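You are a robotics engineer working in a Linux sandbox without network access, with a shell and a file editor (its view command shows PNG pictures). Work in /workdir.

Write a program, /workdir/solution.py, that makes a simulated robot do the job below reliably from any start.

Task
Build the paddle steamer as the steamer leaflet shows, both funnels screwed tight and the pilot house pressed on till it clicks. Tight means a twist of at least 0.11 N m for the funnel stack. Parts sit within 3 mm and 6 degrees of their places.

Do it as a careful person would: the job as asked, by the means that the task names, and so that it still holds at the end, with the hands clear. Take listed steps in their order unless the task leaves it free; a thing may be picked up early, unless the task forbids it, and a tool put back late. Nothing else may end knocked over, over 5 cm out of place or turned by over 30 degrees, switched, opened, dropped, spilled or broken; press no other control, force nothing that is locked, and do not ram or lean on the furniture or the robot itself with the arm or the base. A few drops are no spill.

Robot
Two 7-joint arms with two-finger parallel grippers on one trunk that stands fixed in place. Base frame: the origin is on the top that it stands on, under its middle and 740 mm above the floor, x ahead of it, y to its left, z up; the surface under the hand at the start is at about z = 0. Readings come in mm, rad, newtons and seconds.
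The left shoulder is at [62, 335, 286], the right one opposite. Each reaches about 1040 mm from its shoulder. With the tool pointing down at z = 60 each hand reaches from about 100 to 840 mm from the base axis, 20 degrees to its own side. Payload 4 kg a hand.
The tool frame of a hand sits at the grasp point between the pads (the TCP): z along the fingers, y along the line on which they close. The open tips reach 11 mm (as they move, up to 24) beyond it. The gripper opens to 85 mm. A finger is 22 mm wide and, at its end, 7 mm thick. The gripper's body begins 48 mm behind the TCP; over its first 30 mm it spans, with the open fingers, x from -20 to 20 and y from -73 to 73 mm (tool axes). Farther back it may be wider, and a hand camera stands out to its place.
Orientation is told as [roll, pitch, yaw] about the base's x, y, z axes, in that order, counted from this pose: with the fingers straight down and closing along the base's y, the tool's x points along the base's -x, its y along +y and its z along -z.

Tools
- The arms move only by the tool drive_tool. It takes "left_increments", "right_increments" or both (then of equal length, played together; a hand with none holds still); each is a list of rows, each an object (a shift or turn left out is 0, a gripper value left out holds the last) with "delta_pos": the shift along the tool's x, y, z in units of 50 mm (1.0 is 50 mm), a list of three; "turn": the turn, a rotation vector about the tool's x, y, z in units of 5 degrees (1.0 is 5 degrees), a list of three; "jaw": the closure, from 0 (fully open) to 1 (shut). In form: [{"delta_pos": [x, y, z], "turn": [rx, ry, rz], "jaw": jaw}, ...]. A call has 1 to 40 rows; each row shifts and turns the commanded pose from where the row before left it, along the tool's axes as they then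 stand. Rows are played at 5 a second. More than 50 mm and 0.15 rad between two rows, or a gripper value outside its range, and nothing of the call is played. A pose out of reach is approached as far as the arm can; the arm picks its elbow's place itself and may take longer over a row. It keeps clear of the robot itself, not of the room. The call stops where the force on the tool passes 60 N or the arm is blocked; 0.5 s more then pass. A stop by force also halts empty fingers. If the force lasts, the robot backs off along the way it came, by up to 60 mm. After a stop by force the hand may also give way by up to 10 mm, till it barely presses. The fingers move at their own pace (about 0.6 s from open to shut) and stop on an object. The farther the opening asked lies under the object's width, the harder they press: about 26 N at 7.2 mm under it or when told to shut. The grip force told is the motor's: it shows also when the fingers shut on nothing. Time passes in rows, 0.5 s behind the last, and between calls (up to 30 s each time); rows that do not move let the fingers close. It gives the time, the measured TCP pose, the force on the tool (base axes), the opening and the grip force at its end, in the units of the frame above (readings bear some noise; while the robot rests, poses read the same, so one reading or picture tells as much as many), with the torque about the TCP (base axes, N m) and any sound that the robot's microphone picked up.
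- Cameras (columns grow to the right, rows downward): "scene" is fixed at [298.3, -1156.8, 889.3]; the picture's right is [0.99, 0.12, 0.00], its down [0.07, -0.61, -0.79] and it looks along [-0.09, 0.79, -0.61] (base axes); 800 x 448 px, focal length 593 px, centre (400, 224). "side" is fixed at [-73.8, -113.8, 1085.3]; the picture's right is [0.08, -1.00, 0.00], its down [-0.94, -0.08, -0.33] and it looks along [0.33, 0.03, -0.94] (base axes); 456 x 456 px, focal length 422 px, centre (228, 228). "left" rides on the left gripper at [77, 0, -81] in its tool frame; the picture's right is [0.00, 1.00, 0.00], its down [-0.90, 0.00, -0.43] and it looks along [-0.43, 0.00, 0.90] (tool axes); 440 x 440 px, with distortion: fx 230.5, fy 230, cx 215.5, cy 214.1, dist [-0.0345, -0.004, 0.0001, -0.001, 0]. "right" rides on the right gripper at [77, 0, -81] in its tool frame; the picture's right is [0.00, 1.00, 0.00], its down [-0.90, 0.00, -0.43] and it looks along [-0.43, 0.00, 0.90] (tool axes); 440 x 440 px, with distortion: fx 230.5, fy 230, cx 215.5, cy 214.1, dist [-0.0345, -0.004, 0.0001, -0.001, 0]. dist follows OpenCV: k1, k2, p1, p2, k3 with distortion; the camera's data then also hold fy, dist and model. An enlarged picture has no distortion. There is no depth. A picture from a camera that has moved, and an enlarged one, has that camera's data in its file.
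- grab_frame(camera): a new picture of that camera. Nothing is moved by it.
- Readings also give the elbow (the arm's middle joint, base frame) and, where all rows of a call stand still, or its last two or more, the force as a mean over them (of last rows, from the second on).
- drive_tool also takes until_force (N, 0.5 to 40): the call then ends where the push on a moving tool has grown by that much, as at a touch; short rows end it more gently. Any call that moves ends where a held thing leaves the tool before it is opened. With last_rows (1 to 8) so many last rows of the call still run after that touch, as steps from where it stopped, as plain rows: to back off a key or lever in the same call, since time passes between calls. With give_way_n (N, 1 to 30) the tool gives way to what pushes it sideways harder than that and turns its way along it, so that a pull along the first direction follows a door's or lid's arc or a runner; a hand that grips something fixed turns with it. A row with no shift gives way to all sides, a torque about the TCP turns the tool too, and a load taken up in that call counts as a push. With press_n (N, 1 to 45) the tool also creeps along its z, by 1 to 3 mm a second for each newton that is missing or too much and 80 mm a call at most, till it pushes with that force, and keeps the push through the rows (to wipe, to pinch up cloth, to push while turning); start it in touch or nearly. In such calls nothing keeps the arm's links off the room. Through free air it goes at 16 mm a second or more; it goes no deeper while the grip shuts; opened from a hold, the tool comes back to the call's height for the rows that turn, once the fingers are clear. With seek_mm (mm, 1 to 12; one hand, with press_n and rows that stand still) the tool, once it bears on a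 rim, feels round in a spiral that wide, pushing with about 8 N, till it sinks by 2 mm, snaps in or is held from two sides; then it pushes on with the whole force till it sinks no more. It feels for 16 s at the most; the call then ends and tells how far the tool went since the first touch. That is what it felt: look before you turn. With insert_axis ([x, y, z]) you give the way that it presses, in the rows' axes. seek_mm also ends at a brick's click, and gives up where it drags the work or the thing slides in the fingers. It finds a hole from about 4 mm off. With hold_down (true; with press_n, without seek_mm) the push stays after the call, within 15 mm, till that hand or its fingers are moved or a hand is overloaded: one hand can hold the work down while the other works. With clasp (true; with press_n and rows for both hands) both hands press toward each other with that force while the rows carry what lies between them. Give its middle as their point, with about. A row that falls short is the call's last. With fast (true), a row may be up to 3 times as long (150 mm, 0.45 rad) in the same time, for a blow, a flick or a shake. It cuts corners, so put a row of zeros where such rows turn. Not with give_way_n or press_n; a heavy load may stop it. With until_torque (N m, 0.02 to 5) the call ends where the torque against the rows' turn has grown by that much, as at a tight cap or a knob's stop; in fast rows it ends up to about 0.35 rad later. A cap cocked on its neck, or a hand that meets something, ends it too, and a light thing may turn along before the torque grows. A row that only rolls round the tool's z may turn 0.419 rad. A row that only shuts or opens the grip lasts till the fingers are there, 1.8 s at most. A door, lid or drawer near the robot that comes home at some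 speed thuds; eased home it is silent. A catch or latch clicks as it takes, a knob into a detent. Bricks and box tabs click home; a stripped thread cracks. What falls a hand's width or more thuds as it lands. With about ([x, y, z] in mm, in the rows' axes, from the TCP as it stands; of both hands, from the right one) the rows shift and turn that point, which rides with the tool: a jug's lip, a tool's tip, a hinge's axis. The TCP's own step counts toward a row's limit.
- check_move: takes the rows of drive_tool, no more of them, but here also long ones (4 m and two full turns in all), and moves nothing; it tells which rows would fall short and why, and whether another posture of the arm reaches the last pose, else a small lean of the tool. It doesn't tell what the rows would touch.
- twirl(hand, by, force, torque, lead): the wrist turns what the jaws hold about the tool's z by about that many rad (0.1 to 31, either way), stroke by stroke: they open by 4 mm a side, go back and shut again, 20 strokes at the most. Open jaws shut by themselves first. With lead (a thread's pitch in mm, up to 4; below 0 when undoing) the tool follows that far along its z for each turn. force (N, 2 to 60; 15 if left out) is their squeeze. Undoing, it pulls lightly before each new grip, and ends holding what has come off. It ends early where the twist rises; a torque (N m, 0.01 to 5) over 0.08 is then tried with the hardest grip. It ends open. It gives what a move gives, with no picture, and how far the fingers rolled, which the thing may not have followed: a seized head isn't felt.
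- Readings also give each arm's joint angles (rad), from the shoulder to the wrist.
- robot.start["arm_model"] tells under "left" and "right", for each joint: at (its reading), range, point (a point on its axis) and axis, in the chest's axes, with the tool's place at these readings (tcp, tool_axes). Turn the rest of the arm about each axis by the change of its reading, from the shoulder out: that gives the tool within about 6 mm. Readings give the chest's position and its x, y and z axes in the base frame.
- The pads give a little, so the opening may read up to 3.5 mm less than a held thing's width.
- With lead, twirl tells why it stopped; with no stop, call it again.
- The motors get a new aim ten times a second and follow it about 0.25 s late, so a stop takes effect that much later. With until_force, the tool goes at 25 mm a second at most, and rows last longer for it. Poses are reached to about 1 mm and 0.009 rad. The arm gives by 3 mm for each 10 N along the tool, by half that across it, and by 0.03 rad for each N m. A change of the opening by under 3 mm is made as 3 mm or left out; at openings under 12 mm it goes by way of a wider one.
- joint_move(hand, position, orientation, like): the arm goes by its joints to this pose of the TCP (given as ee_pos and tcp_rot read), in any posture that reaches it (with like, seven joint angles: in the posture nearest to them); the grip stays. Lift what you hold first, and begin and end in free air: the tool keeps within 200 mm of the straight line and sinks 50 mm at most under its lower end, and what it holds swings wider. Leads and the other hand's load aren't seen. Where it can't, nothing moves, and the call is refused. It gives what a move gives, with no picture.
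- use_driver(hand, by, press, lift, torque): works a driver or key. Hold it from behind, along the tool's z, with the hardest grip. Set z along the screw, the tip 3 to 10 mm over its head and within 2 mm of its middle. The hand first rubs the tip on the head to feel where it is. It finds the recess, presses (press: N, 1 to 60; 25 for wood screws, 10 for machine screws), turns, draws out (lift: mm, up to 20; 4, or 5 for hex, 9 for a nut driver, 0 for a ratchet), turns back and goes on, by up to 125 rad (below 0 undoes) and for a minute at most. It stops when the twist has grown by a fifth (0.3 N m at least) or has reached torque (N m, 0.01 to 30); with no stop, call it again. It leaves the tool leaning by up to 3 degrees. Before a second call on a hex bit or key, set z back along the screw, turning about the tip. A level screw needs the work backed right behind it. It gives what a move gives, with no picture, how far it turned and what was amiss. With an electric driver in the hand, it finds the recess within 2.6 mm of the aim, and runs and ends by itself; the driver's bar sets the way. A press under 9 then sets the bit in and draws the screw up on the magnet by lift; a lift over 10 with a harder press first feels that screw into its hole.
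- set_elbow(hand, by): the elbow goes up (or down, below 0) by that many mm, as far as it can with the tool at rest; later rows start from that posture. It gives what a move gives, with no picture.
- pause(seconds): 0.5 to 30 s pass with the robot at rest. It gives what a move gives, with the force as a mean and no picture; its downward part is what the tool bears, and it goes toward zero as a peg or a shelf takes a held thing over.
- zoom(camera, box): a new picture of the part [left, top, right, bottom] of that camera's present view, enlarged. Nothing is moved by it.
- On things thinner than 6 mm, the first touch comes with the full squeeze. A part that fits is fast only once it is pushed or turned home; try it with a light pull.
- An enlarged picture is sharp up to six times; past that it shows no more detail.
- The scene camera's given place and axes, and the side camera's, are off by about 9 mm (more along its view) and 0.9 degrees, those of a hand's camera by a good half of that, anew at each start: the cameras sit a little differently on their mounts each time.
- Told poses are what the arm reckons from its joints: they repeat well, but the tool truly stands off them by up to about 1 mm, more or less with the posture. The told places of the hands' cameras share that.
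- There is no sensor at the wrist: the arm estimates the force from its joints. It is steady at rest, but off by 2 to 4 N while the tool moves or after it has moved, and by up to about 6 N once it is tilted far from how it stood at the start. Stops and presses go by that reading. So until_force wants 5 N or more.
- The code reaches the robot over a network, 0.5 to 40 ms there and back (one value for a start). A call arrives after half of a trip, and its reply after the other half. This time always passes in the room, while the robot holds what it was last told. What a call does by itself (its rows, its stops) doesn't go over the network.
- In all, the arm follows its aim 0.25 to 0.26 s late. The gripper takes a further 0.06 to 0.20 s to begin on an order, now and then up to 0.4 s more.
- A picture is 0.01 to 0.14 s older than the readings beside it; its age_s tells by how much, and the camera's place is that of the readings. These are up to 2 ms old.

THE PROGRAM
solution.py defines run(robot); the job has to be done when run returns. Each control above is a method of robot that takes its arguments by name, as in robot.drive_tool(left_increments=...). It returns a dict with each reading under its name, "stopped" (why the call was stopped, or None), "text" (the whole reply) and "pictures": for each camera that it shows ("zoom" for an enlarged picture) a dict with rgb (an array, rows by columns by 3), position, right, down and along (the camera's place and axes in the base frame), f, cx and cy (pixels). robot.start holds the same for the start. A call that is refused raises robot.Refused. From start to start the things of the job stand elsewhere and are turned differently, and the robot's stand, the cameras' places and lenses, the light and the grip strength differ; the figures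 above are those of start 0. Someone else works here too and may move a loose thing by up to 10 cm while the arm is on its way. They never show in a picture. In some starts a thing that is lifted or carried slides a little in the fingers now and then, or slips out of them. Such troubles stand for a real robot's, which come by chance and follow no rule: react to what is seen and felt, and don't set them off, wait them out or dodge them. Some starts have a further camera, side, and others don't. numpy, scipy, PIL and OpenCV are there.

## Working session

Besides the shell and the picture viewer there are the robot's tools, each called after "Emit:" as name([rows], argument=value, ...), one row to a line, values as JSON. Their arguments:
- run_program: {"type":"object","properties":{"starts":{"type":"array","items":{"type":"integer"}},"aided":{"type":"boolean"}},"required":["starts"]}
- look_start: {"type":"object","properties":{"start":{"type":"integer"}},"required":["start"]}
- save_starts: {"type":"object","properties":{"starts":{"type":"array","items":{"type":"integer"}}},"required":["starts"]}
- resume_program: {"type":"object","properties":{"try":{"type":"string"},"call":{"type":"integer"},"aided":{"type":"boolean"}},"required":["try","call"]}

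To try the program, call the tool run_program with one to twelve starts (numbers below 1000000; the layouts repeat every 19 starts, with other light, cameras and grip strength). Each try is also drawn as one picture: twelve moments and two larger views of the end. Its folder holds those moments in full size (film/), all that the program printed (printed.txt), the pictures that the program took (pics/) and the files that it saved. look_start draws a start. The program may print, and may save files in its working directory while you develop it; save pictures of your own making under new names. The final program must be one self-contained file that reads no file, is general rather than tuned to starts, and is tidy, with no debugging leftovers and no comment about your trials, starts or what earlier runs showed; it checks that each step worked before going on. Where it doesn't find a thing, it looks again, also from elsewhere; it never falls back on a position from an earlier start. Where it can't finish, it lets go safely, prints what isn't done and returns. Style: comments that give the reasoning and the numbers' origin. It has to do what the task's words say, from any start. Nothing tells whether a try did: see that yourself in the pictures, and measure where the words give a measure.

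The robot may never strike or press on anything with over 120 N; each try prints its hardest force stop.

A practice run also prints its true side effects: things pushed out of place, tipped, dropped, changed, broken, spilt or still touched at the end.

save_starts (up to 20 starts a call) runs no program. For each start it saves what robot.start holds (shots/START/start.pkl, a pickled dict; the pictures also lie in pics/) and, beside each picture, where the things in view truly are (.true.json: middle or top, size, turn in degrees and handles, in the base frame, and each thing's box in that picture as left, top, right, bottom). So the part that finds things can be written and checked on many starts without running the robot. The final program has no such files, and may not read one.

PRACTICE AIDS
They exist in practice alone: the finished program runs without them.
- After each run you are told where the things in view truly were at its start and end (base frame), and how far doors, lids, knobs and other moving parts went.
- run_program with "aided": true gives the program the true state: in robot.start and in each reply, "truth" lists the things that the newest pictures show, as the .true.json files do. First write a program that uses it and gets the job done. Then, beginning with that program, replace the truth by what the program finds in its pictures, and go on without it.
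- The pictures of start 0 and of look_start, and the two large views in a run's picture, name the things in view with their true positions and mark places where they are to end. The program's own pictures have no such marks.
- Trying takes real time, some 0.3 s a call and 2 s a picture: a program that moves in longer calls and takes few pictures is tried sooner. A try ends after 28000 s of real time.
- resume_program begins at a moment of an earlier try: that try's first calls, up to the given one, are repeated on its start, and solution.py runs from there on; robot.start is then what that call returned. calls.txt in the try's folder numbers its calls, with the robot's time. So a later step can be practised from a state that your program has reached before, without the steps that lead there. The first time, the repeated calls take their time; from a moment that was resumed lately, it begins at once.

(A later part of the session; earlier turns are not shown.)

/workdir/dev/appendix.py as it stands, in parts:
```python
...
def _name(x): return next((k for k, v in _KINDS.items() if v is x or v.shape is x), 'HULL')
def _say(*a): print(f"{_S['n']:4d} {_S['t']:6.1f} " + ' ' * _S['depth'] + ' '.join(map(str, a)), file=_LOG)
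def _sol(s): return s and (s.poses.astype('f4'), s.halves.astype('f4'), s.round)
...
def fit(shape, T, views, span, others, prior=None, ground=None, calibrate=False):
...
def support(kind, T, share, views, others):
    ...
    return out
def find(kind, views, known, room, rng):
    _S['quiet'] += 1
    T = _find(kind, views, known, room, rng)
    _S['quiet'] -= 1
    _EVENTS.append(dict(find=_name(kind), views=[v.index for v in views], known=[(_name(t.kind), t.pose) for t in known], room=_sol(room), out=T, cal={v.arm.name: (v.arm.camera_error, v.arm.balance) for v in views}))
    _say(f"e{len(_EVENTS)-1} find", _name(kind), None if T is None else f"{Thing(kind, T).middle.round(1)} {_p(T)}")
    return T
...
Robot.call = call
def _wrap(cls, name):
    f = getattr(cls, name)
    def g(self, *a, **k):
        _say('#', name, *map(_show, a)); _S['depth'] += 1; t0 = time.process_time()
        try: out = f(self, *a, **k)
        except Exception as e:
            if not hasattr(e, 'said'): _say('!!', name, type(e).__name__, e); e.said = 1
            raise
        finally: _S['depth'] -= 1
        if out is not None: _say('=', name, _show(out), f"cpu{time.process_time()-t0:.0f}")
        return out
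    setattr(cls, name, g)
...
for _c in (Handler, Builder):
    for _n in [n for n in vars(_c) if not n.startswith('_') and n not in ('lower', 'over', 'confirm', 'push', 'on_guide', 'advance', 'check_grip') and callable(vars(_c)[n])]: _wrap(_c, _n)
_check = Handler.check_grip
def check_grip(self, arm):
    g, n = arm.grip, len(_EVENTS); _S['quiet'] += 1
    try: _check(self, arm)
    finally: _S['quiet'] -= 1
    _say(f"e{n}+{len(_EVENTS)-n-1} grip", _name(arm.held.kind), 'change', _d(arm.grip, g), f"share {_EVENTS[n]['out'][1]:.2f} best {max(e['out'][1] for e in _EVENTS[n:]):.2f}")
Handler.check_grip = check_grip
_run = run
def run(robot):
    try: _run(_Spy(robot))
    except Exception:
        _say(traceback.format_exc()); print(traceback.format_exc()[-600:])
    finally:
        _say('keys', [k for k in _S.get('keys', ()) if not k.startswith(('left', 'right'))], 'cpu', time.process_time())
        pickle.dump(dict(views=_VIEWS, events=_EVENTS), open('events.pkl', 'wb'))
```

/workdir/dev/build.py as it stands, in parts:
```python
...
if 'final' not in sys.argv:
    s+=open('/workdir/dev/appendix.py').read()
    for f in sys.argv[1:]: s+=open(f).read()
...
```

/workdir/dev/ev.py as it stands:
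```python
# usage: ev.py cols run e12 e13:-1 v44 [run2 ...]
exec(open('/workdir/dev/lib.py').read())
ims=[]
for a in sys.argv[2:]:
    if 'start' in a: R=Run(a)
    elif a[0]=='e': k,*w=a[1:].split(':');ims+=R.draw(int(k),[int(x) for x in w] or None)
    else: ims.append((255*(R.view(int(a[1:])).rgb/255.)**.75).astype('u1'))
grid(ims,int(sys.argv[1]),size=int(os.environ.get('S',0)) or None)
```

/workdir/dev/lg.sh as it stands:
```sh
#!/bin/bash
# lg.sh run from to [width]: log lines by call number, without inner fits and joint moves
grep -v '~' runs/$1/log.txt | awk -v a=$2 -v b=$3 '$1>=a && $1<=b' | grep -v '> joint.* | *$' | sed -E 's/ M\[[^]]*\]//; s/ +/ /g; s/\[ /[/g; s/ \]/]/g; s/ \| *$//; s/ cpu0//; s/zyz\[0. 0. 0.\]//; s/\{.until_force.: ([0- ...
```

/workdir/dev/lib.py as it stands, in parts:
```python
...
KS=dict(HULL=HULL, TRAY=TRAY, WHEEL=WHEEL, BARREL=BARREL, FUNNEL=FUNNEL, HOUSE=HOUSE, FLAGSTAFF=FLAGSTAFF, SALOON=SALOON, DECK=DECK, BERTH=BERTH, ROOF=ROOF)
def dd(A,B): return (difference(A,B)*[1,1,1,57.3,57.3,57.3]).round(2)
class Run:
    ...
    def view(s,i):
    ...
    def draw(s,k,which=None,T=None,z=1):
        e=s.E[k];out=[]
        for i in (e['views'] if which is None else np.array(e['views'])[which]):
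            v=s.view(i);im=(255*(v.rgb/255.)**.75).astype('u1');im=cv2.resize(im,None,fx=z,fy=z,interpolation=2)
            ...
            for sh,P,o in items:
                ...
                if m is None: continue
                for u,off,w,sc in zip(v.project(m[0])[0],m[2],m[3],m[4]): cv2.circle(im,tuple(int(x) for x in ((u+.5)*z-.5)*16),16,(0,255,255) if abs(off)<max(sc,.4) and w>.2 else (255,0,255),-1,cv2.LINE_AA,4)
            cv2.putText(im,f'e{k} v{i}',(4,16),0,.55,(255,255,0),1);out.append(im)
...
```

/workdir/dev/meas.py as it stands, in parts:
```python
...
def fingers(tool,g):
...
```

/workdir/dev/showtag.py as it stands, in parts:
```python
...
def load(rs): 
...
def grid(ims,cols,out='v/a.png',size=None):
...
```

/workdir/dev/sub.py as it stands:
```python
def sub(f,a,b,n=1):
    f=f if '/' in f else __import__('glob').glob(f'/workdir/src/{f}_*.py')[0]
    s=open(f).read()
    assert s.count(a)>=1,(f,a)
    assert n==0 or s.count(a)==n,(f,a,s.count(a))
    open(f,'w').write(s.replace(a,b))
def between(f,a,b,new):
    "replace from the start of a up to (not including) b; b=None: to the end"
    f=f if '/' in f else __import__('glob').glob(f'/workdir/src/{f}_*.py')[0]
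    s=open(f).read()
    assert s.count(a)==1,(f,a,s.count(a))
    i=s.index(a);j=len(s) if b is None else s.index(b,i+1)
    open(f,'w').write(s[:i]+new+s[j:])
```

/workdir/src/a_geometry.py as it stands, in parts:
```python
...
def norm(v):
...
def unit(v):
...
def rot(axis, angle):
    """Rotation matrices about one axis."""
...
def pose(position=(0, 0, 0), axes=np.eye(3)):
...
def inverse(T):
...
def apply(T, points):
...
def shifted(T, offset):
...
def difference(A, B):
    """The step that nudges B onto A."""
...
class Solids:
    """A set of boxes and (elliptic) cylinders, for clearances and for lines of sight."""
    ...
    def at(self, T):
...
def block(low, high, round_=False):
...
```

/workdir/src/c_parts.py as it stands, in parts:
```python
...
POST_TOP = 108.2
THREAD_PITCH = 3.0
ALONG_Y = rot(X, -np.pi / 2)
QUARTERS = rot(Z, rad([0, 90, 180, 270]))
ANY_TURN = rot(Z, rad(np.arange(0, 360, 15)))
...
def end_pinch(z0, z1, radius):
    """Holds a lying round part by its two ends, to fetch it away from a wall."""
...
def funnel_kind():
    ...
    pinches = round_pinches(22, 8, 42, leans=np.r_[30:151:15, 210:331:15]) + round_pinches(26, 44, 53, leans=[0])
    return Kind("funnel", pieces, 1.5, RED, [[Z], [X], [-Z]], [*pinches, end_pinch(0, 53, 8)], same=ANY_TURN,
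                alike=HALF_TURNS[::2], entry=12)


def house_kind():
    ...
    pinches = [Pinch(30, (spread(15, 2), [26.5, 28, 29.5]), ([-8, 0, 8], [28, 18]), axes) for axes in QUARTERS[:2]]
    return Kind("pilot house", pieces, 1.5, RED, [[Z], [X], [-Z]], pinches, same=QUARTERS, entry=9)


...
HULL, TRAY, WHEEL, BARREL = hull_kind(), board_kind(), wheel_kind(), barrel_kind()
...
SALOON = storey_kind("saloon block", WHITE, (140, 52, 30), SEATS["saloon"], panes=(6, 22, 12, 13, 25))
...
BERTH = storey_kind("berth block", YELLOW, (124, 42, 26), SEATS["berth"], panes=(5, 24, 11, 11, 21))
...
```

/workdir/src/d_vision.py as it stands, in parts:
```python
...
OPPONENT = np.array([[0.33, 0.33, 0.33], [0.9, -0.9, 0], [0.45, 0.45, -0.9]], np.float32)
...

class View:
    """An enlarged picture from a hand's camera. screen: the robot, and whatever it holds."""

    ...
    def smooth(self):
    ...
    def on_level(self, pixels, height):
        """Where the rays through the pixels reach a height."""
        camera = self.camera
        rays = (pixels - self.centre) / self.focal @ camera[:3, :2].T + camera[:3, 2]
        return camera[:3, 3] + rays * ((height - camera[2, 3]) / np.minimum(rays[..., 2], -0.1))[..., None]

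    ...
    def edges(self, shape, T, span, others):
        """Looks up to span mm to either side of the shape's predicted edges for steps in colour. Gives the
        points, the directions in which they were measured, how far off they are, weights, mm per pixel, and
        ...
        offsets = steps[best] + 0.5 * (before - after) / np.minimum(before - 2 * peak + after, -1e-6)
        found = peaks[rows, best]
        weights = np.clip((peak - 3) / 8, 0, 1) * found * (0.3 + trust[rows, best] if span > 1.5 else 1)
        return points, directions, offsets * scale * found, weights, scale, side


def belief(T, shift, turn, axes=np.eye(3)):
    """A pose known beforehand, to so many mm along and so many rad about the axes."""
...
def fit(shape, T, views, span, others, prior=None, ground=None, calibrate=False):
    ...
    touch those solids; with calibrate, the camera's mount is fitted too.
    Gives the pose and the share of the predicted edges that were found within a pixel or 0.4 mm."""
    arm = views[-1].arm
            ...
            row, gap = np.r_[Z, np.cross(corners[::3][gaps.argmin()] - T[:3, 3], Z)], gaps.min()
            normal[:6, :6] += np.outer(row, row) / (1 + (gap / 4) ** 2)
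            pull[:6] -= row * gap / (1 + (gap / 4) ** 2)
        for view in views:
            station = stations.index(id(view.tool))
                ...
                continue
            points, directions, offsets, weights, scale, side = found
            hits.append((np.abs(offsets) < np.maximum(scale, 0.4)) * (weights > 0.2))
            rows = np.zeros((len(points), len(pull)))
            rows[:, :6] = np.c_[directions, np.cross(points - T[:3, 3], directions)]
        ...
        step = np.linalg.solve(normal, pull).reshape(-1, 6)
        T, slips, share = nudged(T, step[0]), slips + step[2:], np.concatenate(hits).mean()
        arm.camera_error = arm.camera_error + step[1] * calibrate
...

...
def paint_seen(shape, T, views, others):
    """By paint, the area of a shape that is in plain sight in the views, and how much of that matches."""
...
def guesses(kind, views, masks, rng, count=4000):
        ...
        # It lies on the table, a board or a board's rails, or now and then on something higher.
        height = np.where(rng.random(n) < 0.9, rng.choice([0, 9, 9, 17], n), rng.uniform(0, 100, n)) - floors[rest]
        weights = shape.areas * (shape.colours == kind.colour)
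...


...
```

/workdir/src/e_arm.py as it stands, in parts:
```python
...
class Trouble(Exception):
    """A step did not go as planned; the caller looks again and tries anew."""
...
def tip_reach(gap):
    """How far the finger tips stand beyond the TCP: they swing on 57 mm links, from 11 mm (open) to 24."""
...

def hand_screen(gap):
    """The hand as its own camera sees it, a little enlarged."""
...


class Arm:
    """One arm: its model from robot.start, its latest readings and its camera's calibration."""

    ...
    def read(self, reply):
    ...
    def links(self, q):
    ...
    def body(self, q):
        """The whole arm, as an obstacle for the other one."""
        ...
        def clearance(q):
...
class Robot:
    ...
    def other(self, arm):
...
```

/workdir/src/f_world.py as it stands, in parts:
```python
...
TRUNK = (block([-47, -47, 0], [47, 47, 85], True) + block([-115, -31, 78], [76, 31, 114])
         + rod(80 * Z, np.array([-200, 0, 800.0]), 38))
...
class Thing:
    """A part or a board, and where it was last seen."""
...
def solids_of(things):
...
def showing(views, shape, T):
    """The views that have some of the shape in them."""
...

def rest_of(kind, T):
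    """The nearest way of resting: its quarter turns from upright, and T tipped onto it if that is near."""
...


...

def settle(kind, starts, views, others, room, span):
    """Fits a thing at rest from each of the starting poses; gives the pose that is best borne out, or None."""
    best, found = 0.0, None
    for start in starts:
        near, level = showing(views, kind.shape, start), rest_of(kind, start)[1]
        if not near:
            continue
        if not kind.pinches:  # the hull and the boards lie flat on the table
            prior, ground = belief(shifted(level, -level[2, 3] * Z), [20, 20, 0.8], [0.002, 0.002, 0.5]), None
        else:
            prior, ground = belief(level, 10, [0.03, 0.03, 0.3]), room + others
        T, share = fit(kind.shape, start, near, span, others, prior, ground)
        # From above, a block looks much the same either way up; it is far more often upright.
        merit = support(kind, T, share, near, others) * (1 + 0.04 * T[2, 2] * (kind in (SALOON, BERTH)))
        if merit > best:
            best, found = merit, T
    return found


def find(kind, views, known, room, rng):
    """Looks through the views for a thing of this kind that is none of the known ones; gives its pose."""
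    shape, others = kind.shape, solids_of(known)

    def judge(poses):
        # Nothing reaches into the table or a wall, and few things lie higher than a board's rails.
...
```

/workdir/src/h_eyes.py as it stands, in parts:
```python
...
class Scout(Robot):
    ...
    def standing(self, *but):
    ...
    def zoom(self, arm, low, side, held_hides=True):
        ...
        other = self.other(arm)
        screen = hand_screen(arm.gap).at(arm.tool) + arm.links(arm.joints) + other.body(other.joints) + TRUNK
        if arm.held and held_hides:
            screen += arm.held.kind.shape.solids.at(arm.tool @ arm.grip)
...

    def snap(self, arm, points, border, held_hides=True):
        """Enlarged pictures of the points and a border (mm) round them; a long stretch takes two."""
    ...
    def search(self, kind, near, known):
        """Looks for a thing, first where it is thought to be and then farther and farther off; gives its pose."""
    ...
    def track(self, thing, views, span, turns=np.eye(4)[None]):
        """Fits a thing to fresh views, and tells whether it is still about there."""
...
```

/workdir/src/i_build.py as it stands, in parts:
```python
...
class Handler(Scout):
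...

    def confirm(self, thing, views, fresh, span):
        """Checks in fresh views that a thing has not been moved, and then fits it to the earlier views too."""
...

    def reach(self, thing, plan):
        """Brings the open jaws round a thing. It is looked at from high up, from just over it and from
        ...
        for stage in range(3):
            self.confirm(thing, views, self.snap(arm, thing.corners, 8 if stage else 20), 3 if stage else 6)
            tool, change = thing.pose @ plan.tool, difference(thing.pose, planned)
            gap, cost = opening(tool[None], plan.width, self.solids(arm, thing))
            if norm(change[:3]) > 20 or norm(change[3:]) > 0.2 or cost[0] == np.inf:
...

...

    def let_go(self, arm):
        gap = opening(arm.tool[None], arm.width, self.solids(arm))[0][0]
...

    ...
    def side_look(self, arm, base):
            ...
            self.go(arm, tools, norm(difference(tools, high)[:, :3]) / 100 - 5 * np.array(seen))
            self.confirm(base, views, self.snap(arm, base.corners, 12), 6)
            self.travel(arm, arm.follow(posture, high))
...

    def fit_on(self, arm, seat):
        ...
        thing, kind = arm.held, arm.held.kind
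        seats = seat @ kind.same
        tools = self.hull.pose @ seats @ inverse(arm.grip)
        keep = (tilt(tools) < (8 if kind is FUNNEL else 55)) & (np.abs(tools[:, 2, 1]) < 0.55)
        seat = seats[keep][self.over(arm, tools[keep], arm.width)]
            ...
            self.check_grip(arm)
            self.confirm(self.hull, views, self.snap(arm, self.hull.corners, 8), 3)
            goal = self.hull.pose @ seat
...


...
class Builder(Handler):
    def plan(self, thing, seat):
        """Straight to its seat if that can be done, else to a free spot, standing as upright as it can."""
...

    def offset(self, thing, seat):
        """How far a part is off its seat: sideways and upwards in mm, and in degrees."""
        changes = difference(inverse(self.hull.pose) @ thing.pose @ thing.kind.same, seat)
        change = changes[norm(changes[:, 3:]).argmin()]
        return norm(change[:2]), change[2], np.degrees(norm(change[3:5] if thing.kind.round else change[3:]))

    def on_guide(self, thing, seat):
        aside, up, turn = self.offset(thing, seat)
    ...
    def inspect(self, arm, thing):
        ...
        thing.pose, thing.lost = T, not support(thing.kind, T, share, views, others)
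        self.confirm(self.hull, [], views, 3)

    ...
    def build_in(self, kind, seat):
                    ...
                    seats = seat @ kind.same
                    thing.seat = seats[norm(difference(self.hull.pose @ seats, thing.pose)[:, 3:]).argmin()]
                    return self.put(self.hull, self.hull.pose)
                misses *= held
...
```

```bash
cd /workdir && dev/lg.sh 013_start2 90 105 150 | grep -v '> drive\|offset'; echo; dev/lg.sh 013_start2 210 226 150 | grep 'plan\|grip\|!!'; echo;  dev/lg.sh 013_start4 91 94 150 | head -12; grep 'find BARREL\|find SALOON' runs/013_start4/log.txt | cut -c1-120; echo; dev/lg.sh 013_start5 89 113 150 | grep -v 'offset'; grep -h grip runs/013_start[245]/log.txt | sed -E 's/ +/ /g' | cut -c1-100 | awk '{print $1,$3,$5,$7,$8,$9,$10,$11,$12,$13,$(NF-2),$NF}' | head -50
```

```text
 90 156.0 e213 fit BARREL v49-52 span3 moved[-0.04 -0.73 0.56 -1.49 0.23 -0.01] share 0.78 merit 1.09 8:0.60 9:0.88
 90 156.0 e214 fit HULL v51-52 span3 moved[-0.21 -0.08 -0.08 0.02 0.01 0.01] share 0.98 merit 1.46 2:0.98
 90 156.0 # build_in BARREL [106. -16. 33.5] 
 90 156.0 # plan BARREL@[296. 538. 24.] [106. -16. 33.5] 
 90 156.0 = plan plan left cost 4.8 w22.4 tip[0. 0. -5.] tilt0 direct cpu1
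 90 156.0 # pick_up BARREL@[296. 538. 24.] plan left cost 4.8 w22.4 tip[0. 0. -5.] tilt0 direct
 90 156.0 # reach BARREL@[296. 538. 24.] plan left cost 4.8 w22.4 tip[0. 0. -5.] tilt0 direct
 93 161.5 e215 fit BARREL v53-53 span6 moved[0.16 1.62 0.61 1.02 1.31 0.] share 0.66 merit 1.07 8:0.82 9:0.88
 95 165.8 e216 fit BARREL v54-54 span3 moved[-0.02 0.15 0.34 -0.53 0.15 -0.01] share 0.69 merit 1.09 8:0.79 9:0.88
 95 165.8 e217 fit BARREL v53-54 span2 moved[-0.04 -0.03 -0.13 0.24 0.04 0.] share 0.66 merit 1.06 8:0.80 9:0.91
 97 168.0 e218 fit BARREL v55-55 span3 moved[0.13 0.2 0.41 0.21 -0.59 -0.05] share 0.43 merit 0.00 8:0.50 9:0.92
 97 168.0 !! reach Trouble the barrel is not where it was
 97 168.0 # regain BARREL@[296. 540. 25.]
 97 168.0 # search BARREL [296.18 539.63 24.68] ..
 102 175.8 e222 find BARREL [296.6 538.7 24.7] [296.6 538.7 24.7] zyz[160.3 0.5 -104.4]
 102 175.8 = search [296.6 538.7 24.7] zyz[160.3 0.5 -104.4] cpu1
 102 175.8 # plan BARREL@[297. 539. 25.] [106. -16. 33.5] 
 102 175.8 = plan plan left cost 4.5 w22.4 tip[0. 0. -5.] tilt0 direct cpu1
 102 175.8 # pick_up BARREL@[297. 539. 25.] plan left cost 4.5 w22.4 tip[0. 0. -5.] tilt0 direct
 102 175.8 # reach BARREL@[297. 539. 25.] plan left cost 4.5 w22.4 tip[0. 0. -5.] tilt0 direct
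 104 178.6 e223 fit BARREL v58-58 span6 moved[-2.45 3.49 -1.78 2.83 1.84 0.17] share 0.38 merit 0.00 8:0.77 9:0.25
 104 178.6 !! reach Trouble the barrel is not where it was
 104 178.6 # regain BARREL@[297. 539. 25.]
 104 178.6 # search BARREL [296.57 538.7 24.7] ..

 210 298.8 # plan SALOON@[180. 442. 22.] [-7. 0. 24.] 
 210 298.8 = plan plan left cost 7.3 w52.0 tip[15.5 0. 14.1] tilt30 direct cpu1
 210 298.8 # pick_up SALOON@[180. 442. 22.] plan left cost 7.3 w52.0 tip[15.5 0. 14.1] tilt30 direct
 210 298.8 # reach SALOON@[180. 442. 22.] plan left cost 7.3 w52.0 tip[15.5 0. 14.1] tilt30 direct
 222 314.1 e456+0 grip SALOON change [0.09 -0.34 0.33 0.01 0.19 -0.01] share 1.00 best 1.00
 225 317.2 !! fit_on NoWay the left arm can't get there

 91 153.8 e213 fit BARREL v49-52 span3 moved[1.46 -0.36 1.28 -0.37 -1.88 0.] share 0.73 merit 1.09 8:0.71 9:0.85
 91 153.8 e214 fit HULL v51-52 span3 moved[-0.04 0.26 0.31 0.04 0.02 0.08] share 0.95 merit 1.44 2:0.99 4:0.71
 91 153.8 # offset BARREL@[394. 158. 34.] [106. 16. 33.5] 
 91 153.8 = offset 0.81 0.53 2.12
 91 153.8 # build_in BARREL [106. -16. 33.5] 
 91 153.8 # offset BARREL@[179. 352. 24.] [106. -16. 33.5] 
 91 153.8 = offset 318.99 -9.70 1.28
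 91 153.8 # plan BARREL@[179. 352. 24.] [106. -16. 33.5] 
 91 153.8 = plan plan left cost 6.8 w22.4 tip[1.7 0.5 -2.] tilt30 direct cpu1
 91 153.8 # pick_up BARREL@[179. 352. 24.] plan left cost 6.8 w22.4 tip[1.7 0.5 -2.] tilt30 direct
 91 153.8 # reach BARREL@[179. 352. 24.] plan left cost 6.8 w22.4 tip[1.7 0.5 -2.] tilt30 direct
 94 163.6 e215 fit BARREL v53-53 span6 moved[-0.57 0.68 -20.63 0.1 0.07 0.24] share 0.69 merit 1.13 8:0.96 9:0.10
  60   89.6 e35 find SALOON [178.3 440.1  24.3] [178.2 440.6   9.3] zyz[-69.5   1.9  75.4]
  60   89.6 e120 find BARREL [271.4 347.2  24.1] [271.4 347.2  24.1] zyz[ 162.8    1.2 -178.1]
  60   89.6 e124 find BARREL [179.3 351.6  24.3] [179.3 351.6  24.3] zyz[-141.1    1.3  -46. ]

 89 152.9 e213 fit BARREL v49-52 span3 moved[0.26 -0.08 0.97 0.07 -0.52 -0.02] share 0.68 merit 0.92 8:0.45 9:0.81
 89 152.9 e214 fit HULL v51-52 span3 moved[0.13 -0.12 0.01 0. 0.05 0.16] share 0.96 merit 1.44 2:0.97 4:0.74
 89 152.9 # build_in BARREL [106. -16. 33.5] 
 89 152.9 # plan BARREL@[491. 191. 11.] [106. -16. 33.5] 
 89 152.9 = plan plan left cost 11.3 w22.4 tip[-3. 0. -0.8] tilt60 [180. 140. 15.]  cpu1
 89 152.9 # pick_up BARREL@[491. 191. 11.] plan left cost 11.3 w22.4 tip[-3. 0. -0.8] tilt60 [180. 140. 15.] 
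 89 152.9 # reach BARREL@[491. 191. 11.] plan left cost 11.3 w22.4 tip[-3. 0. -0.8] tilt60 [180. 140. 15.] 
 92 158.8 e215 fit BARREL v53-53 span6 moved[0.13 -0.08 0.23 0.02 -0.53 0.14] share 0.96 merit 1.42 8:0.90 9:0.98
 93 163.7 > drive l 21 u12 [480.5 190.7 60.3] tilt30 gap38.0 F[-0.9 0.8 -2.4] err[0.15 0.14 0.78]
 94 163.7 e216 fit BARREL v54-54 span3 moved[0.16 0.19 0.12 -0. -0.15 -0.04] share 0.84 merit 1.26 8:0.84 9:0.84
 94 163.7 e217 fit BARREL v53-54 span2 moved[-0.21 -0.02 0.1 15. 0.8 0.15] share 0.89 merit 1.33 8:0.88 9:0.93
 94 163.7 !! reach Trouble the barrel lies otherwise than was thought
 94 163.7 # plan BARREL@[491. 191. 12.] [106. -16. 33.5] 
 94 163.7 = plan plan left cost 11.4 w22.4 tip[-2.9 -0.8 2.8] tilt120 [180. 140. 15.] zyz[16.3 180. 180.]
 94 163.7 # pick_up BARREL@[491. 191. 12.] plan left cost 11.4 w22.4 tip[-2.9 -0.8 2.8] tilt120 [180. 140. 15.] zyz[16.3 180. 180.]
 94 163.7 # reach BARREL@[491. 191. 12.] plan left cost 11.4 w22.4 tip[-2.9 -0.8 2.8] tilt120 [180. 140. 15.] zyz[16.3 180. 180.]
 95 166.0 > drive l 6 [480.4 191.1 162.6] tilt30 gap38.0 F[-0.3 0.1 -1.8] err[0.05 0.54 0.86]
 97 166.9 e218 fit BARREL v55-55 span6 moved[0.03 -0.3 -0.27 -0.01 0.02 -0.03] share 0.95 merit 1.40 8:0.90 9:0.94
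 98 171.7 > drive l 21 u12 [481.3 190.5 58.6] tilt30 gap38.0 F[-0.9 0.6 -0.7] err[-1.02 -0.03 -0.88]
 99 171.7 e219 fit BARREL v56-56 span3 moved[0.05 0.15 0.07 -0. -0.1 -0.11] share 0.83 merit 1.24 8:0.81 9:0.82
 99 171.7 e220 fit BARREL v55-56 span2 moved[-0.11 0.01 0.03 -0.01 0.08 0.12] share 0.86 merit 1.29 8:0.87 9:0.90
 100 173.9 > drive l 8 u12 [481.8 190.6 28.2] tilt30 gap38.0 F[1.1 1. 0.3] err[-0.46 -0.1 -0.74]
 101 173.9 e221 fit BARREL v57-57 span3 moved[2.37 2.37 2.31 -0.69 1.9 17.26] share 0.26 merit 0.00 8:0.07 9:0.58
 101 173.9 !! reach Trouble the barrel is not where it was
 101 173.9 # regain BARREL@[491. 191. 12.]
 101 173.9 # search BARREL [491.44 191.12 11.5] ..
 102 176.2 > drive l 7 [481.2 190.9 161.6] tilt30 gap38.0 F[-1.6 1.6 -0.2] err[-1.06 0.2 -0.15]
 107 188.4 e225 find BARREL [492.2 191. 11.1] [492.2 191. 11.1] zyz[2.3 89.6 180.]
 107 188.4 = search [492.2 191. 11.1] zyz[2.3 89.6 180.] cpu1
 107 188.4 # plan BARREL@[492. 191. 11.] [106. -16. 33.5] 
 107 188.4 = plan plan left cost 12.1 w22.4 tip[-3. -0. 2.8] tilt120 [180. 140. 15.] zyz[16.3 180. 180.]
 107 188.4 # pick_up BARREL@[492. 191. 11.] plan left cost 12.1 w22.4 tip[-3. -0. 2.8] tilt120 [180. 140. 15.] zyz[16.3 180. 180.]
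 107 188.4 # reach BARREL@[492. 191. 11.] plan left cost 12.1 w22.4 tip[-3. -0. 2.8] tilt120 [180. 140. 15.] zyz[16.3 180. 180.]
 109 196.8 e226 fit BARREL v60-60 span6 moved[-0.66 -0.07 0.22 -0. 0.1 0.37] share 0.95 merit 1.40 8:0.91 9:0.95
 110 201.6 > drive l 21 u12 [482.7 190.7 58.7] tilt30 gap38.0 F[-0.8 -0.2 -0.7] err[0.31 0.2 -0.65]
 111 201.6 e227 fit BARREL v61-61 span3 moved[0.09 0.27 0.16 0.01 -0.12 -0.07] share 0.83 merit 1.25 8:0.85 9:0.84
 111 201.6 e228 fit BARREL v60-61 span2 moved[-0.1 -0. 0.01 0. 0.12 0.04] share 0.87 merit 1.31 8:0.88 9:0.92
 112 203.8 > drive l 8 u12 [482.4 190.7 28.1] tilt30 gap38.0 F[0.5 1.1 -0.2] err[0.01 -0.07 -0.8]
 113 203.8 e229 fit BARREL v62-62 span3 moved[2.34 2.41 2.51 -0.73 1.84 18.47] share 0.30 merit 0.00 8:0.10 9:0.61
 113 203.8 !! reach Trouble the barrel is not where it was
 113 203.8 # regain BARREL@[492. 191. 11.]
 113 203.8 # search BARREL [491.57 191.2 11.46] ..
67 e143+15 BARREL [ 0.52 -0.59 -0.01 0.48 0.91 0.08] 0.63 0.73
75 e161+15 BARREL [-0.17 0.04 0.04 -0.45 0.28 0.01] share 0.71 0.71
79 e179+15 BARREL [-0.03 -0.37 0.17 0.08 -0. -0. ] 0.76 0.76
84 e197+15 BARREL [-0.13 0.3 -0.27 0.09 -0.28 -0. ] 0.38 0.46
116 e233+15 BARREL [-0.24 -1.23 0.14 -0.02 -0.38 -0. ] 0.64 0.66
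124 e251+15 BARREL [-0.63 -0.95 0.08 0.11 0.11 0. ] 0.68 0.68
128 e269+15 BARREL [-0.03 0.17 0.53 -0.11 -0.02 -0. ] 0.73 0.74
133 e287+15 BARREL [-0.88 0.03 0.7 0.19 -1.47 -0.01] share 0.51 0.59
147 e312+15 WHEEL [-0.4 0.15 0.11 0.1 -0.14 -0.13] share 0.72 0.74
157 e330+15 WHEEL [-3.52 0.31 -0.02 0.49 -0.57 0.24] share 0.36 0.72
161 e348+15 WHEEL [-0.01 0.31 0.32 0.23 0.53 -0.27] share 0.74 0.76
166 e366+15 WHEEL [-0.02 -0.34 0.14 -0.36 -0.04 0.17] share 0.60 0.61
183 e391+15 WHEEL [-0.17 0.43 0.35 -0.24 0.12 0.04] share 0.72 0.73
192 e409+0 WHEEL [-0.09 -0.2 -0.24 -0.23 0.23 -0.01] share 0.83 0.83
197 e412+15 WHEEL [-0.24 0.16 -0.08 0.09 0.27 -0.09] share 0.76 0.78
203 e430+15 WHEEL [ 0.01 0.06 0.26 0.13 -0.4 -0.07] 0.70 0.70
222 e456+0 SALOON [ 0.09 -0.34 0.33 0.01 0.19 -0.01] 1.00 1.00
68 e143+15 BARREL [-0.27 2.14 0.3 0.05 0.05 -0.01] share 0.72 0.74
76 e161+15 BARREL [-0.6 -0.16 0.01 -0.07 0.04 0.02] share 0.67 0.68
80 e179+15 BARREL [ 0.31 -0.04 0.25 -0.01 0.18 0. 0.51 0.51
85 e197+15 BARREL [-0.34 -0.03 -0.09 0.06 -0.12 -0.02] share 0.24 0.24
66 e143+15 BARREL [-0.07 -0.64 0.05 -0.24 0.69 0. ] 0.76 0.77
74 e161+15 BARREL [-1.11 0.34 -0.69 -0.17 0.29 0. ] 0.64 0.65
78 e179+15 BARREL [-0.1 -0.42 0.14 0.16 0.14 -0. ] 0.51 0.52
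83 e197+15 BARREL [ 1.64 0.39 -0.69 -0.21 3. -0. 0.43 0.50
```

```bash
cd /workdir && S=330 python3 dev/ev.py 4 013_start0 e143 e144 e391 e394 e395 013_start2 e218 e223 013_start4 e215 013_start5 e221
```

```text
(no output)
```

View /workdir/v/a.png

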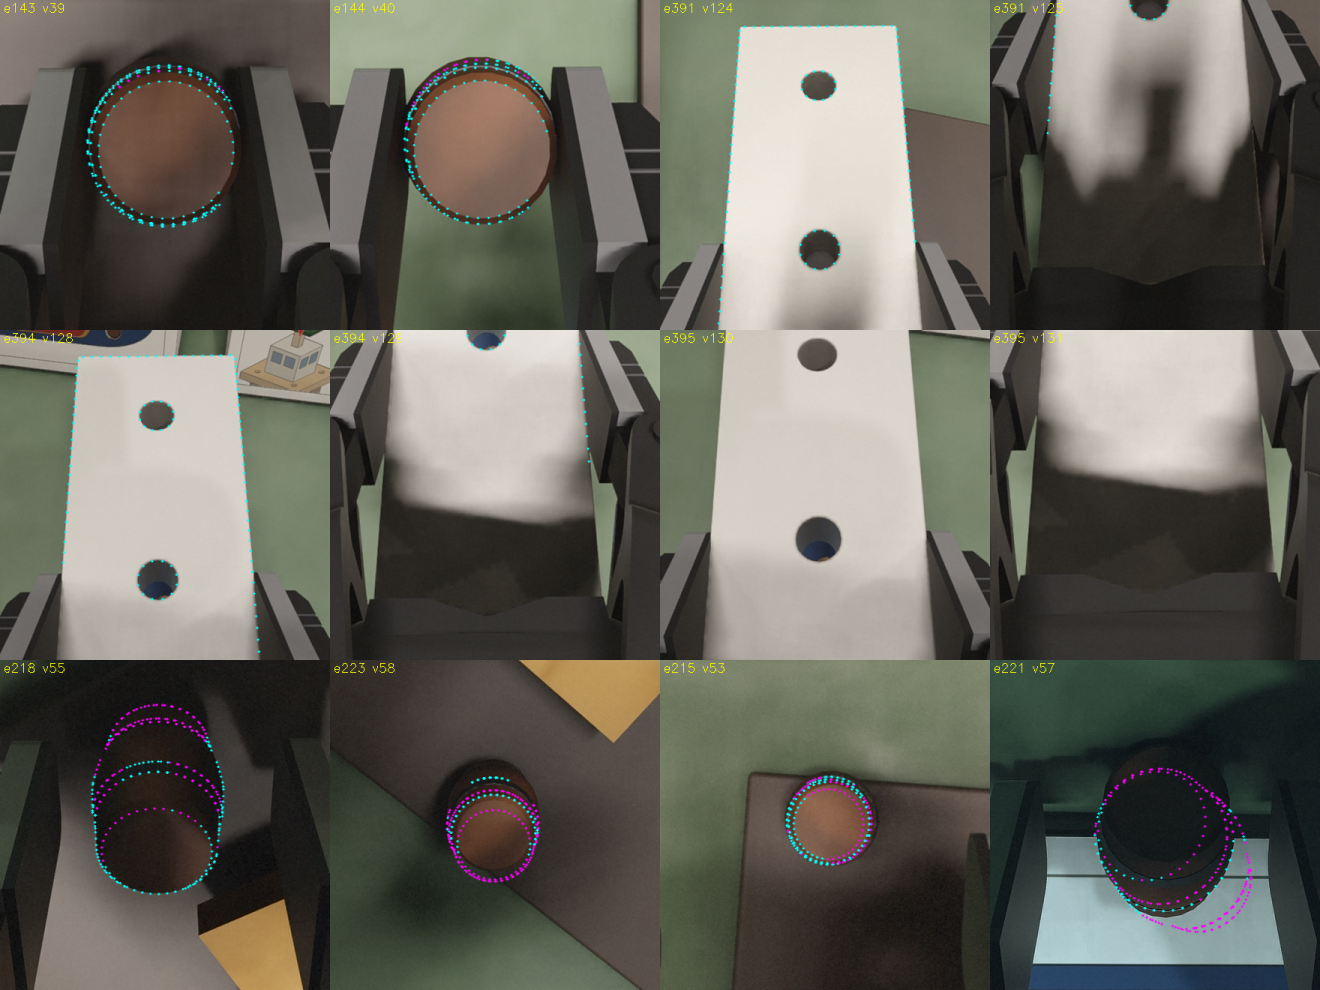

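```bash
cd /workdir && cat > /tmp/q.py <<'E'
exec(open('/workdir/dev/lib.py').read())
for r,i in (('013_start2',55),('013_start2',58),('013_start5',57),('013_start0',39),('013_start4',53)):
    v=Run(r).view(i);g=v.rgb.astype('f4').mean(2);s=v.smooth.mean(2);hp=g-cv2.GaussianBlur(g,(0,0),1.5)
    o=v.smooth@OPPONENT.T;sl=norm(cv2.blur(o,(1,5))[:,2:]-cv2.blur(o,(1,5))[:,:-2])
    print(r,i,v.rgb.shape,'centre',v.rgb[200:240,200:240].mean((0,1)).round(),[(a,round(float(np.median(np.abs(hp[(s>a)&(s<a*1.5)]))*1.48),1),round(float(np.median(sl[((s>a)&(s<a*1.5))[:,1:-1]])),1)) for a in (4,8,15,30,60,120) if ((s>a)&(s<a*1.5)).sum()>200])
E
python3 /tmp/q.py
```

```text
013_start2 55 (440, 440, 3) centre [25. 17. 13.] [(4, 2.5, 0.9), (8, 1.3, 0.9), (15, 1.5, 1.0), (30, 1.4, 1.0), (60, 1.4, 1.1), (120, 1.4, 1.1)]
013_start2 58 (440, 440, 3) centre [72. 42. 28.] [(8, 1.4, 1.1), (15, 1.5, 1.1), (30, 1.3, 0.9), (60, 1.4, 0.9), (120, 1.4, 0.9)]
013_start5 57 (440, 440, 3) centre [ 9. 12. 12.] [(8, 1.1, 0.7), (15, 1.2, 0.8), (30, 1.1, 0.7), (60, 8.2, 1.4), (120, 1.2, 0.9)]
013_start0 39 (440, 440, 3) centre [71. 46. 35.] [(8, 0.9, 0.6), (15, 1.0, 0.7), (30, 1.0, 0.8), (60, 0.9, 0.7)]
013_start4 53 (440, 440, 3) centre [111.  73.  52.] [(8, 1.7, 1.1), (15, 1.7, 1.2), (30, 1.8, 1.2), (60, 1.7, 1.1)]
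```

```bash
cd /workdir && python3 - <<'E'
exec(open('dev/sub.py').read())
sub('d','''class View:
''','''# Measured edge points: where they are predicted, the directions across them, how far off they were found (mm),
# their weights, mm per pixel, whether the direction leads out of the outline (1) or into it (-1), and the light.
Edges = collections.namedtuple("Edges", "points directions offsets weights scale side light")


class View:
''')
between('d','''        """Looks up to span mm to either side''','''        camera = self.camera
        eye = camera''','''        """Looks up to span mm to either side of the shape's predicted edges for steps in colour."""
''')
sub('d','''        found = peaks[rows, best]
        weights = np.clip((peak - 3) / 8, 0, 1) * found * (0.3 + trust[rows, best] if span > 1.5 else 1)
        return points, directions, offsets * scale * found, weights, scale, side
''','''        # The grain makes steps of up to 2 levels; soft shadows make more where it is brighter.
        found, light = peaks[rows, best], profile[:, reach:reach + 7, 0].max(1)
        weights = np.clip((peak - 2 - light / 70) / (3 + light / 20), 0, 1) * found
        weights *= 0.3 + trust[rows, best] if span > 1.5 else 1
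        return Edges(points, directions, offsets * scale * found, weights, scale, side, light)
''')
sub('d','points, directions, offsets, weights, scale, side = found','points, directions, offsets, weights, scale, side, light = found')
sub('d','''            hits.append((np.abs(offsets) < np.maximum(scale, 0.4)) * (weights > 0.2))
''','''            hit = np.clip(1.5 - np.abs(offsets) / np.maximum(scale, 0.4), 0, 1) * (weights > 0.2)
            hits.append([hit.sum(), np.maximum(hit, np.clip(light / 20 - 0.5, 0.25, 1)).sum()])
''')
sub('d','np.concatenate(hits).mean()','np.divide(*np.sum(hits, 0))')
sub('d','''    Gives the pose and the share of the predicted edges that were found within a pixel or 0.4 mm."""''',
'''    Gives the pose and the share of the predicted edges that were found within about a pixel or 0.4 mm;
    those missing in deep shadow count for little."""''')
sub('d','''            normal[:6, :6] += np.outer(row, row) / (1 + (gap / 4) ** 2)
            pull[:6] -= row * gap / (1 + (gap / 4) ** 2)
''','''            row = row / np.hypot(1, max(gap, 0) / 4)  # it may lie on something unknown, but never in something
            normal[:6, :6] += np.outer(row, row)
            pull[:6] -= row * gap * row[2]
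''')
between('f','''def settle(''','''def find(''','''def settle(kind, starts, views, others, room, span):
    """Fits a thing at rest from each of the starting poses; gives the pose that is best borne out, or None.
    Most things lie flat on the table, a board or its rails, so that fit is preferred to a free one."""
    best, found, ground = 0.0, None, room + others
    for start in starts:
        near, level = showing(views, kind.shape, start), rest_of(kind, start)[1]
        corners, fits = apply(level, kind.shape.corners), []
        under = pose(np.outer([1, 1, 0], corners.mean(0)).diagonal() + np.outer(LEVELS - 1, Z))[:, :3, 3]
        drop = corners[:, 2].min() - LEVELS[ground.clearance(under) < 0].max(initial=0) * bool(kind.pinches)
        if abs(drop) < 10 or not kind.pinches:
            flat = shifted(level, -drop * Z)
            fits.append((flat, belief(flat, [20, 20, 0.7], [0.003, 0.003, 0.4]), None, 1.04))
        if kind.pinches:
            fits.append((start, belief(level, 10, [0.03, 0.03, 0.3]), ground, 1.0))
        for first, prior, resting, favour in fits if near else ():
            T, share = fit(kind.shape, first, near, span, others, prior, resting)
            # From above, a block looks much the same either way up; it is far more often upright.
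            merit = support(kind, T, share, near, others) * favour * (1 + 0.04 * T[2, 2] * (kind in (SALOON, BERTH)))
            if merit > best:
                best, found = merit, T
    return found


''')
sub('f',"under = pose(np.outer([1, 1, 0], corners.mean(0)).diagonal() + np.outer(LEVELS - 1, Z))[:, :3, 3]","under = corners.mean(0) * [1, 1, 0] + np.outer(LEVELS - 1, Z)")
sub('c','''THREAD_PITCH = 3.0
''','''THREAD_PITCH = 3.0
LEVELS = np.array([0.0, 9.0, 17.0])  # the heights of the table, the boards and their rails
''')
sub('d',"rng.choice([0, 9, 9, 17], n)","rng.choice(LEVELS, n, p=[0.25, 0.5, 0.25])")
sub('c','RED, [[Z], [X], [-Z]], [*pinches, end_pinch(0, 53, 8)]','RED, [[Z], [unit(X + 0.04 * Z)], [-Z]], [*pinches, end_pinch(0, 53, 8)]')
sub('c','RED, [[Z], [X], [-Z]], pinches, same=QUARTERS','RED, [[Z], [unit(X + 0.07 * Z)], [-Z]], pinches, same=QUARTERS')
# screens
between('e','def hand_screen(gap):','class Arm:','''def hand_screen(gap, play=3.0):
    """The hand as its own camera sees it. The two fingers may stand off to one side together, by up to 2.5 mm."""
    tip = tip_reach(gap)
    screen = block([-23, -42, -100], [23, 42, -46])
    for side in (-1, 1):
        for x, inner, outer, z0, z1 in ((12, -play, 17, -38, 0.7), (20, -4, 34, -62, -36), (20, -30, 36, -90, -56)):
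            ys = sorted([side * (gap / 2 + inner), side * (gap / 2 + outer)])
            screen += block([-x, ys[0], tip + z0], [x, ys[1], tip + z1])
    return screen


''')
sub('h','''        screen = hand_screen(arm.gap).at(arm.tool) + arm.links(arm.joints) + other.body(other.joints) + TRUNK
''','''        screen = hand_screen(arm.gap, 3 if held_hides else -3).at(arm.tool)
        screen += arm.links(arm.joints) + other.body(other.joints) + TRUNK
''')
between('i','''    def confirm(''','''    def reach(''','''    def confirm(self, thing, views, fresh, sure=True):
        """Brings a thing's pose up to date with fresh views, which join the earlier ones unless it has been
        moved since. If it can't be made out any more, it is lost, or (not sure) taken to be in the dark."""
        shape, others = thing.kind.shape, solids_of(self.standing(thing))
        if paint_seen(shape, thing.pose, fresh, others)[0].sum() < 0.03 * shape.areas.sum():
            return  # it is hidden
        if views:
            self.track(thing, views + fresh, 4)
            if fit(shape, thing.pose, fresh, 0.9, others, belief(thing.pose, 0.2, 0.002))[1] > 0.45:
                return views.extend(fresh)
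        if sure:
            if not self.track(thing, fresh, 6, thing.kind.alike):
                thing.lost = True
                raise Trouble(f"the {thing.kind.name} is not where it was")
            views[:] = fresh

''')
sub('i','''            self.confirm(thing, views, self.snap(arm, thing.corners, 8 if stage else 20), 3 if stage else 6)
            tool, change = thing.pose @ plan.tool, difference(thing.pose, planned)
''','''            self.confirm(thing, views, self.snap(arm, thing.corners, 8 if stage else 20), stage < 2)
            thing.pose = nearest(thing.kind, thing.pose, planned)
            tool, change = thing.pose @ plan.tool, difference(thing.pose, planned)
''')
sub('i',"self.snap(arm, base.corners, 12), 6)","self.snap(arm, base.corners, 12))")
sub('i',"self.snap(arm, self.hull.corners, 8), 3)","self.snap(arm, self.hull.corners, 8))")
sub('i',"self.confirm(self.hull, [], views, 3)","self.confirm(self.hull, [], views)")
sub('f','''def rest_of(''','''def nearest(kind, T, other):
    """Of the poses that can't be told from T, the one that is turned least from another pose."""
    same = T @ kind.same
    T = same[norm(difference(same, other)[:, 3:]).argmin()]
    return T @ pose(axes=rot(Z, difference(other, T)[3:] @ T[:3, 2] * kind.round))


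def rest_of(''')
between('i','''    def check_grip(''','''    def let_go(''','''    def check_grip(self, arm):
        """Measures how the part sits in the hand. Across the pads it goes with the fingers. One view can't tell
        its distance well, so along the pads the old grip stands unless the part has plainly slid or swung."""
        kind, T, axes = arm.held.kind, arm.tool @ arm.grip, arm.tool[:3, :3]
        views = self.snap(arm, apply(T, kind.shape.corners), 10, held_hides=False)
        pads = arm.tool @ pose((tip_reach(arm.width) - 8) * Z)

        def best(T, moves, span, shift, turn):
            starts = pads @ pose(moves[:, :3], rot(Y, moves[:, 3])) @ inverse(pads) @ T
            known = [shift, 2, shift], [0.02, turn, 0.02], axes
            return max((fit(kind.shape, start, views, span, Solids(), belief(start, *known)) for start in starts),
                       key=lambda found: found[1])

        T, share = best(T, np.outer([0, -1.5, 1.5], [0, 1, 0, 0]), 1.5, 0.6, 0.02)
        for slides, turns, good in ((range(-9, 10, 3), [0], 0.92), ((-12, -6, 0, 6, 12), (-0.4, -0.2, 0.2, 0.4), 0.6)):
            if share < good:
                moves = np.array([(0.7 * way, 0, 0.7 * way, turn) for way in slides for turn in turns])
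                found, new = best(T, moves, 3.5, 4, 0.1)
                if new > share + 0.1:
                    T, share = found, new
        arm.grip = inverse(arm.tool) @ T

''')
between('i','''    def offset(''','''    def on_guide(''','''    def offset(self, thing, seat):
        """How far a part is off its seat: sideways and upwards in mm, and in degrees. The wheel is free to spin."""
        change = difference(nearest(thing.kind, inverse(self.hull.pose) @ thing.pose, seat), seat)
        return norm(change[:2]), change[2], np.degrees(norm(change[3:] * [1, thing.kind is not WHEEL, 1]))

''')
sub('i','''                    seats = seat @ kind.same
                    thing.seat = seats[norm(difference(self.hull.pose @ seats, thing.pose)[:, 3:]).argmin()]
''','''                    thing.seat = seat
''')
sub('dev/lib.py','for u,off,w,sc in zip','for u,off,w,sc in zip')
# snapshots on trouble
sub('dev/appendix.py',"""            if not hasattr(e, 'said'): _say('!!', name, type(e).__name__, e); e.said = 1
""","""            if not hasattr(e, 'said'): _say('!!', name, type(e).__name__, e, f's{len(_STATES)}'); e.said = 1; _state(self)
""")
sub('dev/appendix.py',"def _wrap(cls, name):","""_STATES = []
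def _state(b): _STATES.append(dict(room=_sol(b.room), things=[(_name(t.kind), t.pose, t.seat, t.lost) for t in b.things], arms=[dict(joints=a.joints, tool=a.tool, aim=a.aim, gap=a.gap, grip=a.grip, width=a.width, held=a.held and b.things.index(a.held)) for a in b.arms]))
def _wrap(cls, name):""")
sub('dev/appendix.py',"dict(views=_VIEWS, events=_EVENTS)","dict(views=_VIEWS, events=_EVENTS, states=_STATES)")
sub('dev/appendix.py',"'on_guide', 'advance'","'on_guide', 'offset', 'advance'")
E
cat >> dev/lib.py <<'E'
def builder(R,k):
    "a Builder in the state of snapshot k"
    d=pickle.load(open(R.dir+'/events.pkl','rb'))['states'][k]
    class Fake: start=pickle.load(open(f'/workdir/shots/{R.n%19}/start.pkl','rb'));Refused=KeyError
    b=Builder(Fake);b.room=Solids(*[np.array(x,float) for x in d['room']])
    for n,T,seat,lost in d['things']: t=Thing(KS[n],T);t.seat,t.lost=seat,lost;b.things.append(t)
    b.hull=b.things[0]
    for a,s in zip(b.arms,d['arms']):
        vars(a).update(s);a.held=None if s['held'] is None else b.things[s['held']]
    return b
E
cat > dev/tg.py <<'E'
# re-run check_grip on the recorded in-hand views
exec(open('/workdir/dev/lib.py').read())
import re
ims=[]
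for r in sys.argv[1:]:
    R=Run(r);grip=None;last=None
    for l in open(R.dir+'/log.txt'):
        if '# pick_up' in l: grip=None
        m=re.search(r'e(\d+)\+\d+ grip',l)
        if not m: continue
        k=int(m[1]);e=R.E[k];views=[R.view(i) for i in e['views']];arm=views[0].arm;arm.tool=views[0].tool;K=KS[e['kind']]
        gap=float(re.findall(r'gap([\d.]+)',''.join(x for x in open(R.dir+'/log.txt') if int(x.split()[0])<=int(l.split()[0])))[-1])
        for v in views: v.screen=hand_screen(gap,-3).at(arm.tool)
        if grip is None: grip=g0=inverse(arm.tool)@e['T']
        arm.held,arm.grip,arm.width=Thing(K,None),grip,gap
        class H: snap=lambda *a,**k:views
        t=time.time();Handler.check_grip(H(),arm);T=arm.tool@arm.grip
        print(r[-1],k,e['kind'][:4],dd(arm.grip,grip)[:5].round(1),f"{fit(K.shape,T,views,.9,Solids(),belief(T,.05,.001))[1]:.2f} {time.time()-t:.1f}s");grip=arm.grip
        e['others']=([],[],[]);ims+=R.draw(k,[0],T)
grid(ims,8,size=220)
E
python3 dev/tg.py 013_start0 013_start2 013_start4 013_start5 | awk 'NR<26 || NR>40'
```

```text
0 143 BARR [ 0.4  2.1 -0.6 -0.1 -1.3] 0.89 0.6s
0 144 BARR [-1.1  0.6 -0.3 -0.2 -0.1] 0.96 0.2s
0 145 BARR [ 0.2  0.1  0.1  0.2 -0.2] 0.96 0.1s
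0 151 BARR [0.  1.  0.2 0.4 0.1] 0.90 0.5s
0 169 BARR [ 0.8  0.5  0.1 -0.3  0.5] 0.87 0.4s
0 187 BARR [-0.4  0.  -0.4 -0.1 -0.2] 0.89 0.5s
0 205 BARR [ 1.  -0.  -0.2  0.2  2.3] 0.82 0.5s
0 228 BARR [-0.2 -1.2  0.2  0.3  0.2] 0.94 0.1s
0 246 BARR [-0.4  0.6  1.2 -0.   0.4] 0.88 0.5s
0 264 BARR [-0.5  0.1  0.6  0.3  0. ] 0.94 0.1s
0 282 BARR [-0.2  0.1  0.2 -0.8 -0.7] 0.82 0.6s
0 307 WHEE [-0.2 -0.2  0.3  0.4  0.1] 0.85 0.5s
0 310 WHEE [-0.7  0.4 -6.5 -0.6 -2. ] 0.86 0.6s
0 328 WHEE [ 0.4 -0.3 -0.2 -0.2  0.4] 0.85 0.6s
0 331 WHEE [ 0.2  0.2 -0.2 -0.6 -0. ] 0.69 0.9s
0 356 WHEE [-0.8 -0.5  0.5 -5.2  0.6] 0.90 0.6s
0 374 WHEE [-0.4  0.2  0.3 -0.   0.5] 0.97 0.2s
0 377 WHEE [-0.2  0.3  0.1  3.2 -0.1] 0.97 0.3s
0 380 WHEE [ 0.3 -0.7 -0.1  0.3  0. ] 0.95 0.2s
0 391 SALO [-0.2  0.5  0.6  0.   0.3] 1.00 0.1s
0 394 SALO [-0.7 -2.4  0.  -0.1  0.3] 0.99 0.1s
0 405 SALO [-0.2  0.3  0.   0.1 -0.2] 1.00 0.1s
0 414 SALO [ 0.9  1.   0.6  0.  -0.1] 1.00 0.1s
0 415 SALO [-0.2 -0.4 -0.3  0.1  0.1] 1.00 0.1s
0 424 SALO [ 0.2 -0.6  0.3  0.   0.2] 0.97 0.1s
2 312 WHEE [-0.4  0.2  0.1  0.2 -0.2] 0.84 0.4s
2 330 WHEE [-3.6  0.3  0.3  0.4 -0.6] 0.89 0.4s
2 348 WHEE [0.  0.3 0.3 0.2 0.7] 0.82 0.4s
2 366 WHEE [-0.  -0.4  0.1 -0.3 -0.2] 0.70 0.4s
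2 391 WHEE [-0.2  0.5  0.3 -0.3  0.1] 0.78 1.0s
2 409 WHEE [-0.1 -0.3 -0.2 -0.1  0.3] 0.87 0.8s
2 412 WHEE [-0.2  0.2 -0.1  0.1  0.1] 0.86 0.7s
2 430 WHEE [-0.   0.1  0.3  0.1 -0.3] 0.76 0.9s
2 456 SALO [ 0.  -0.4  0.7  0.1  0.5] 0.99 0.1s
4 143 BARR [-0.3  2.2  0.3 -0.1  0. ] 0.94 0.1s
4 161 BARR [-0.6 -0.2 -0.   0.1  0. ] 0.92 0.1s
4 179 BARR [ 0.3 -0.1  0.3 -0.1  0.3] 0.90 0.4s
4 197 BARR [-0.5 -0.  -0.   0.2 -0.3] 0.73 0.5s
5 143 BARR [-0.  -0.7  0.  -0.3  0.7] 0.95 0.1s
5 161 BARR [-1.1  0.4 -0.7 -0.1  0.2] 0.90 0.6s
5 179 BARR [-0.2 -0.4  0.2  0.1  0.1] 0.88 0.5s
5 197 BARR [ 0.2  0.3  0.   0.2 -0.2] 0.78 0.5s
```

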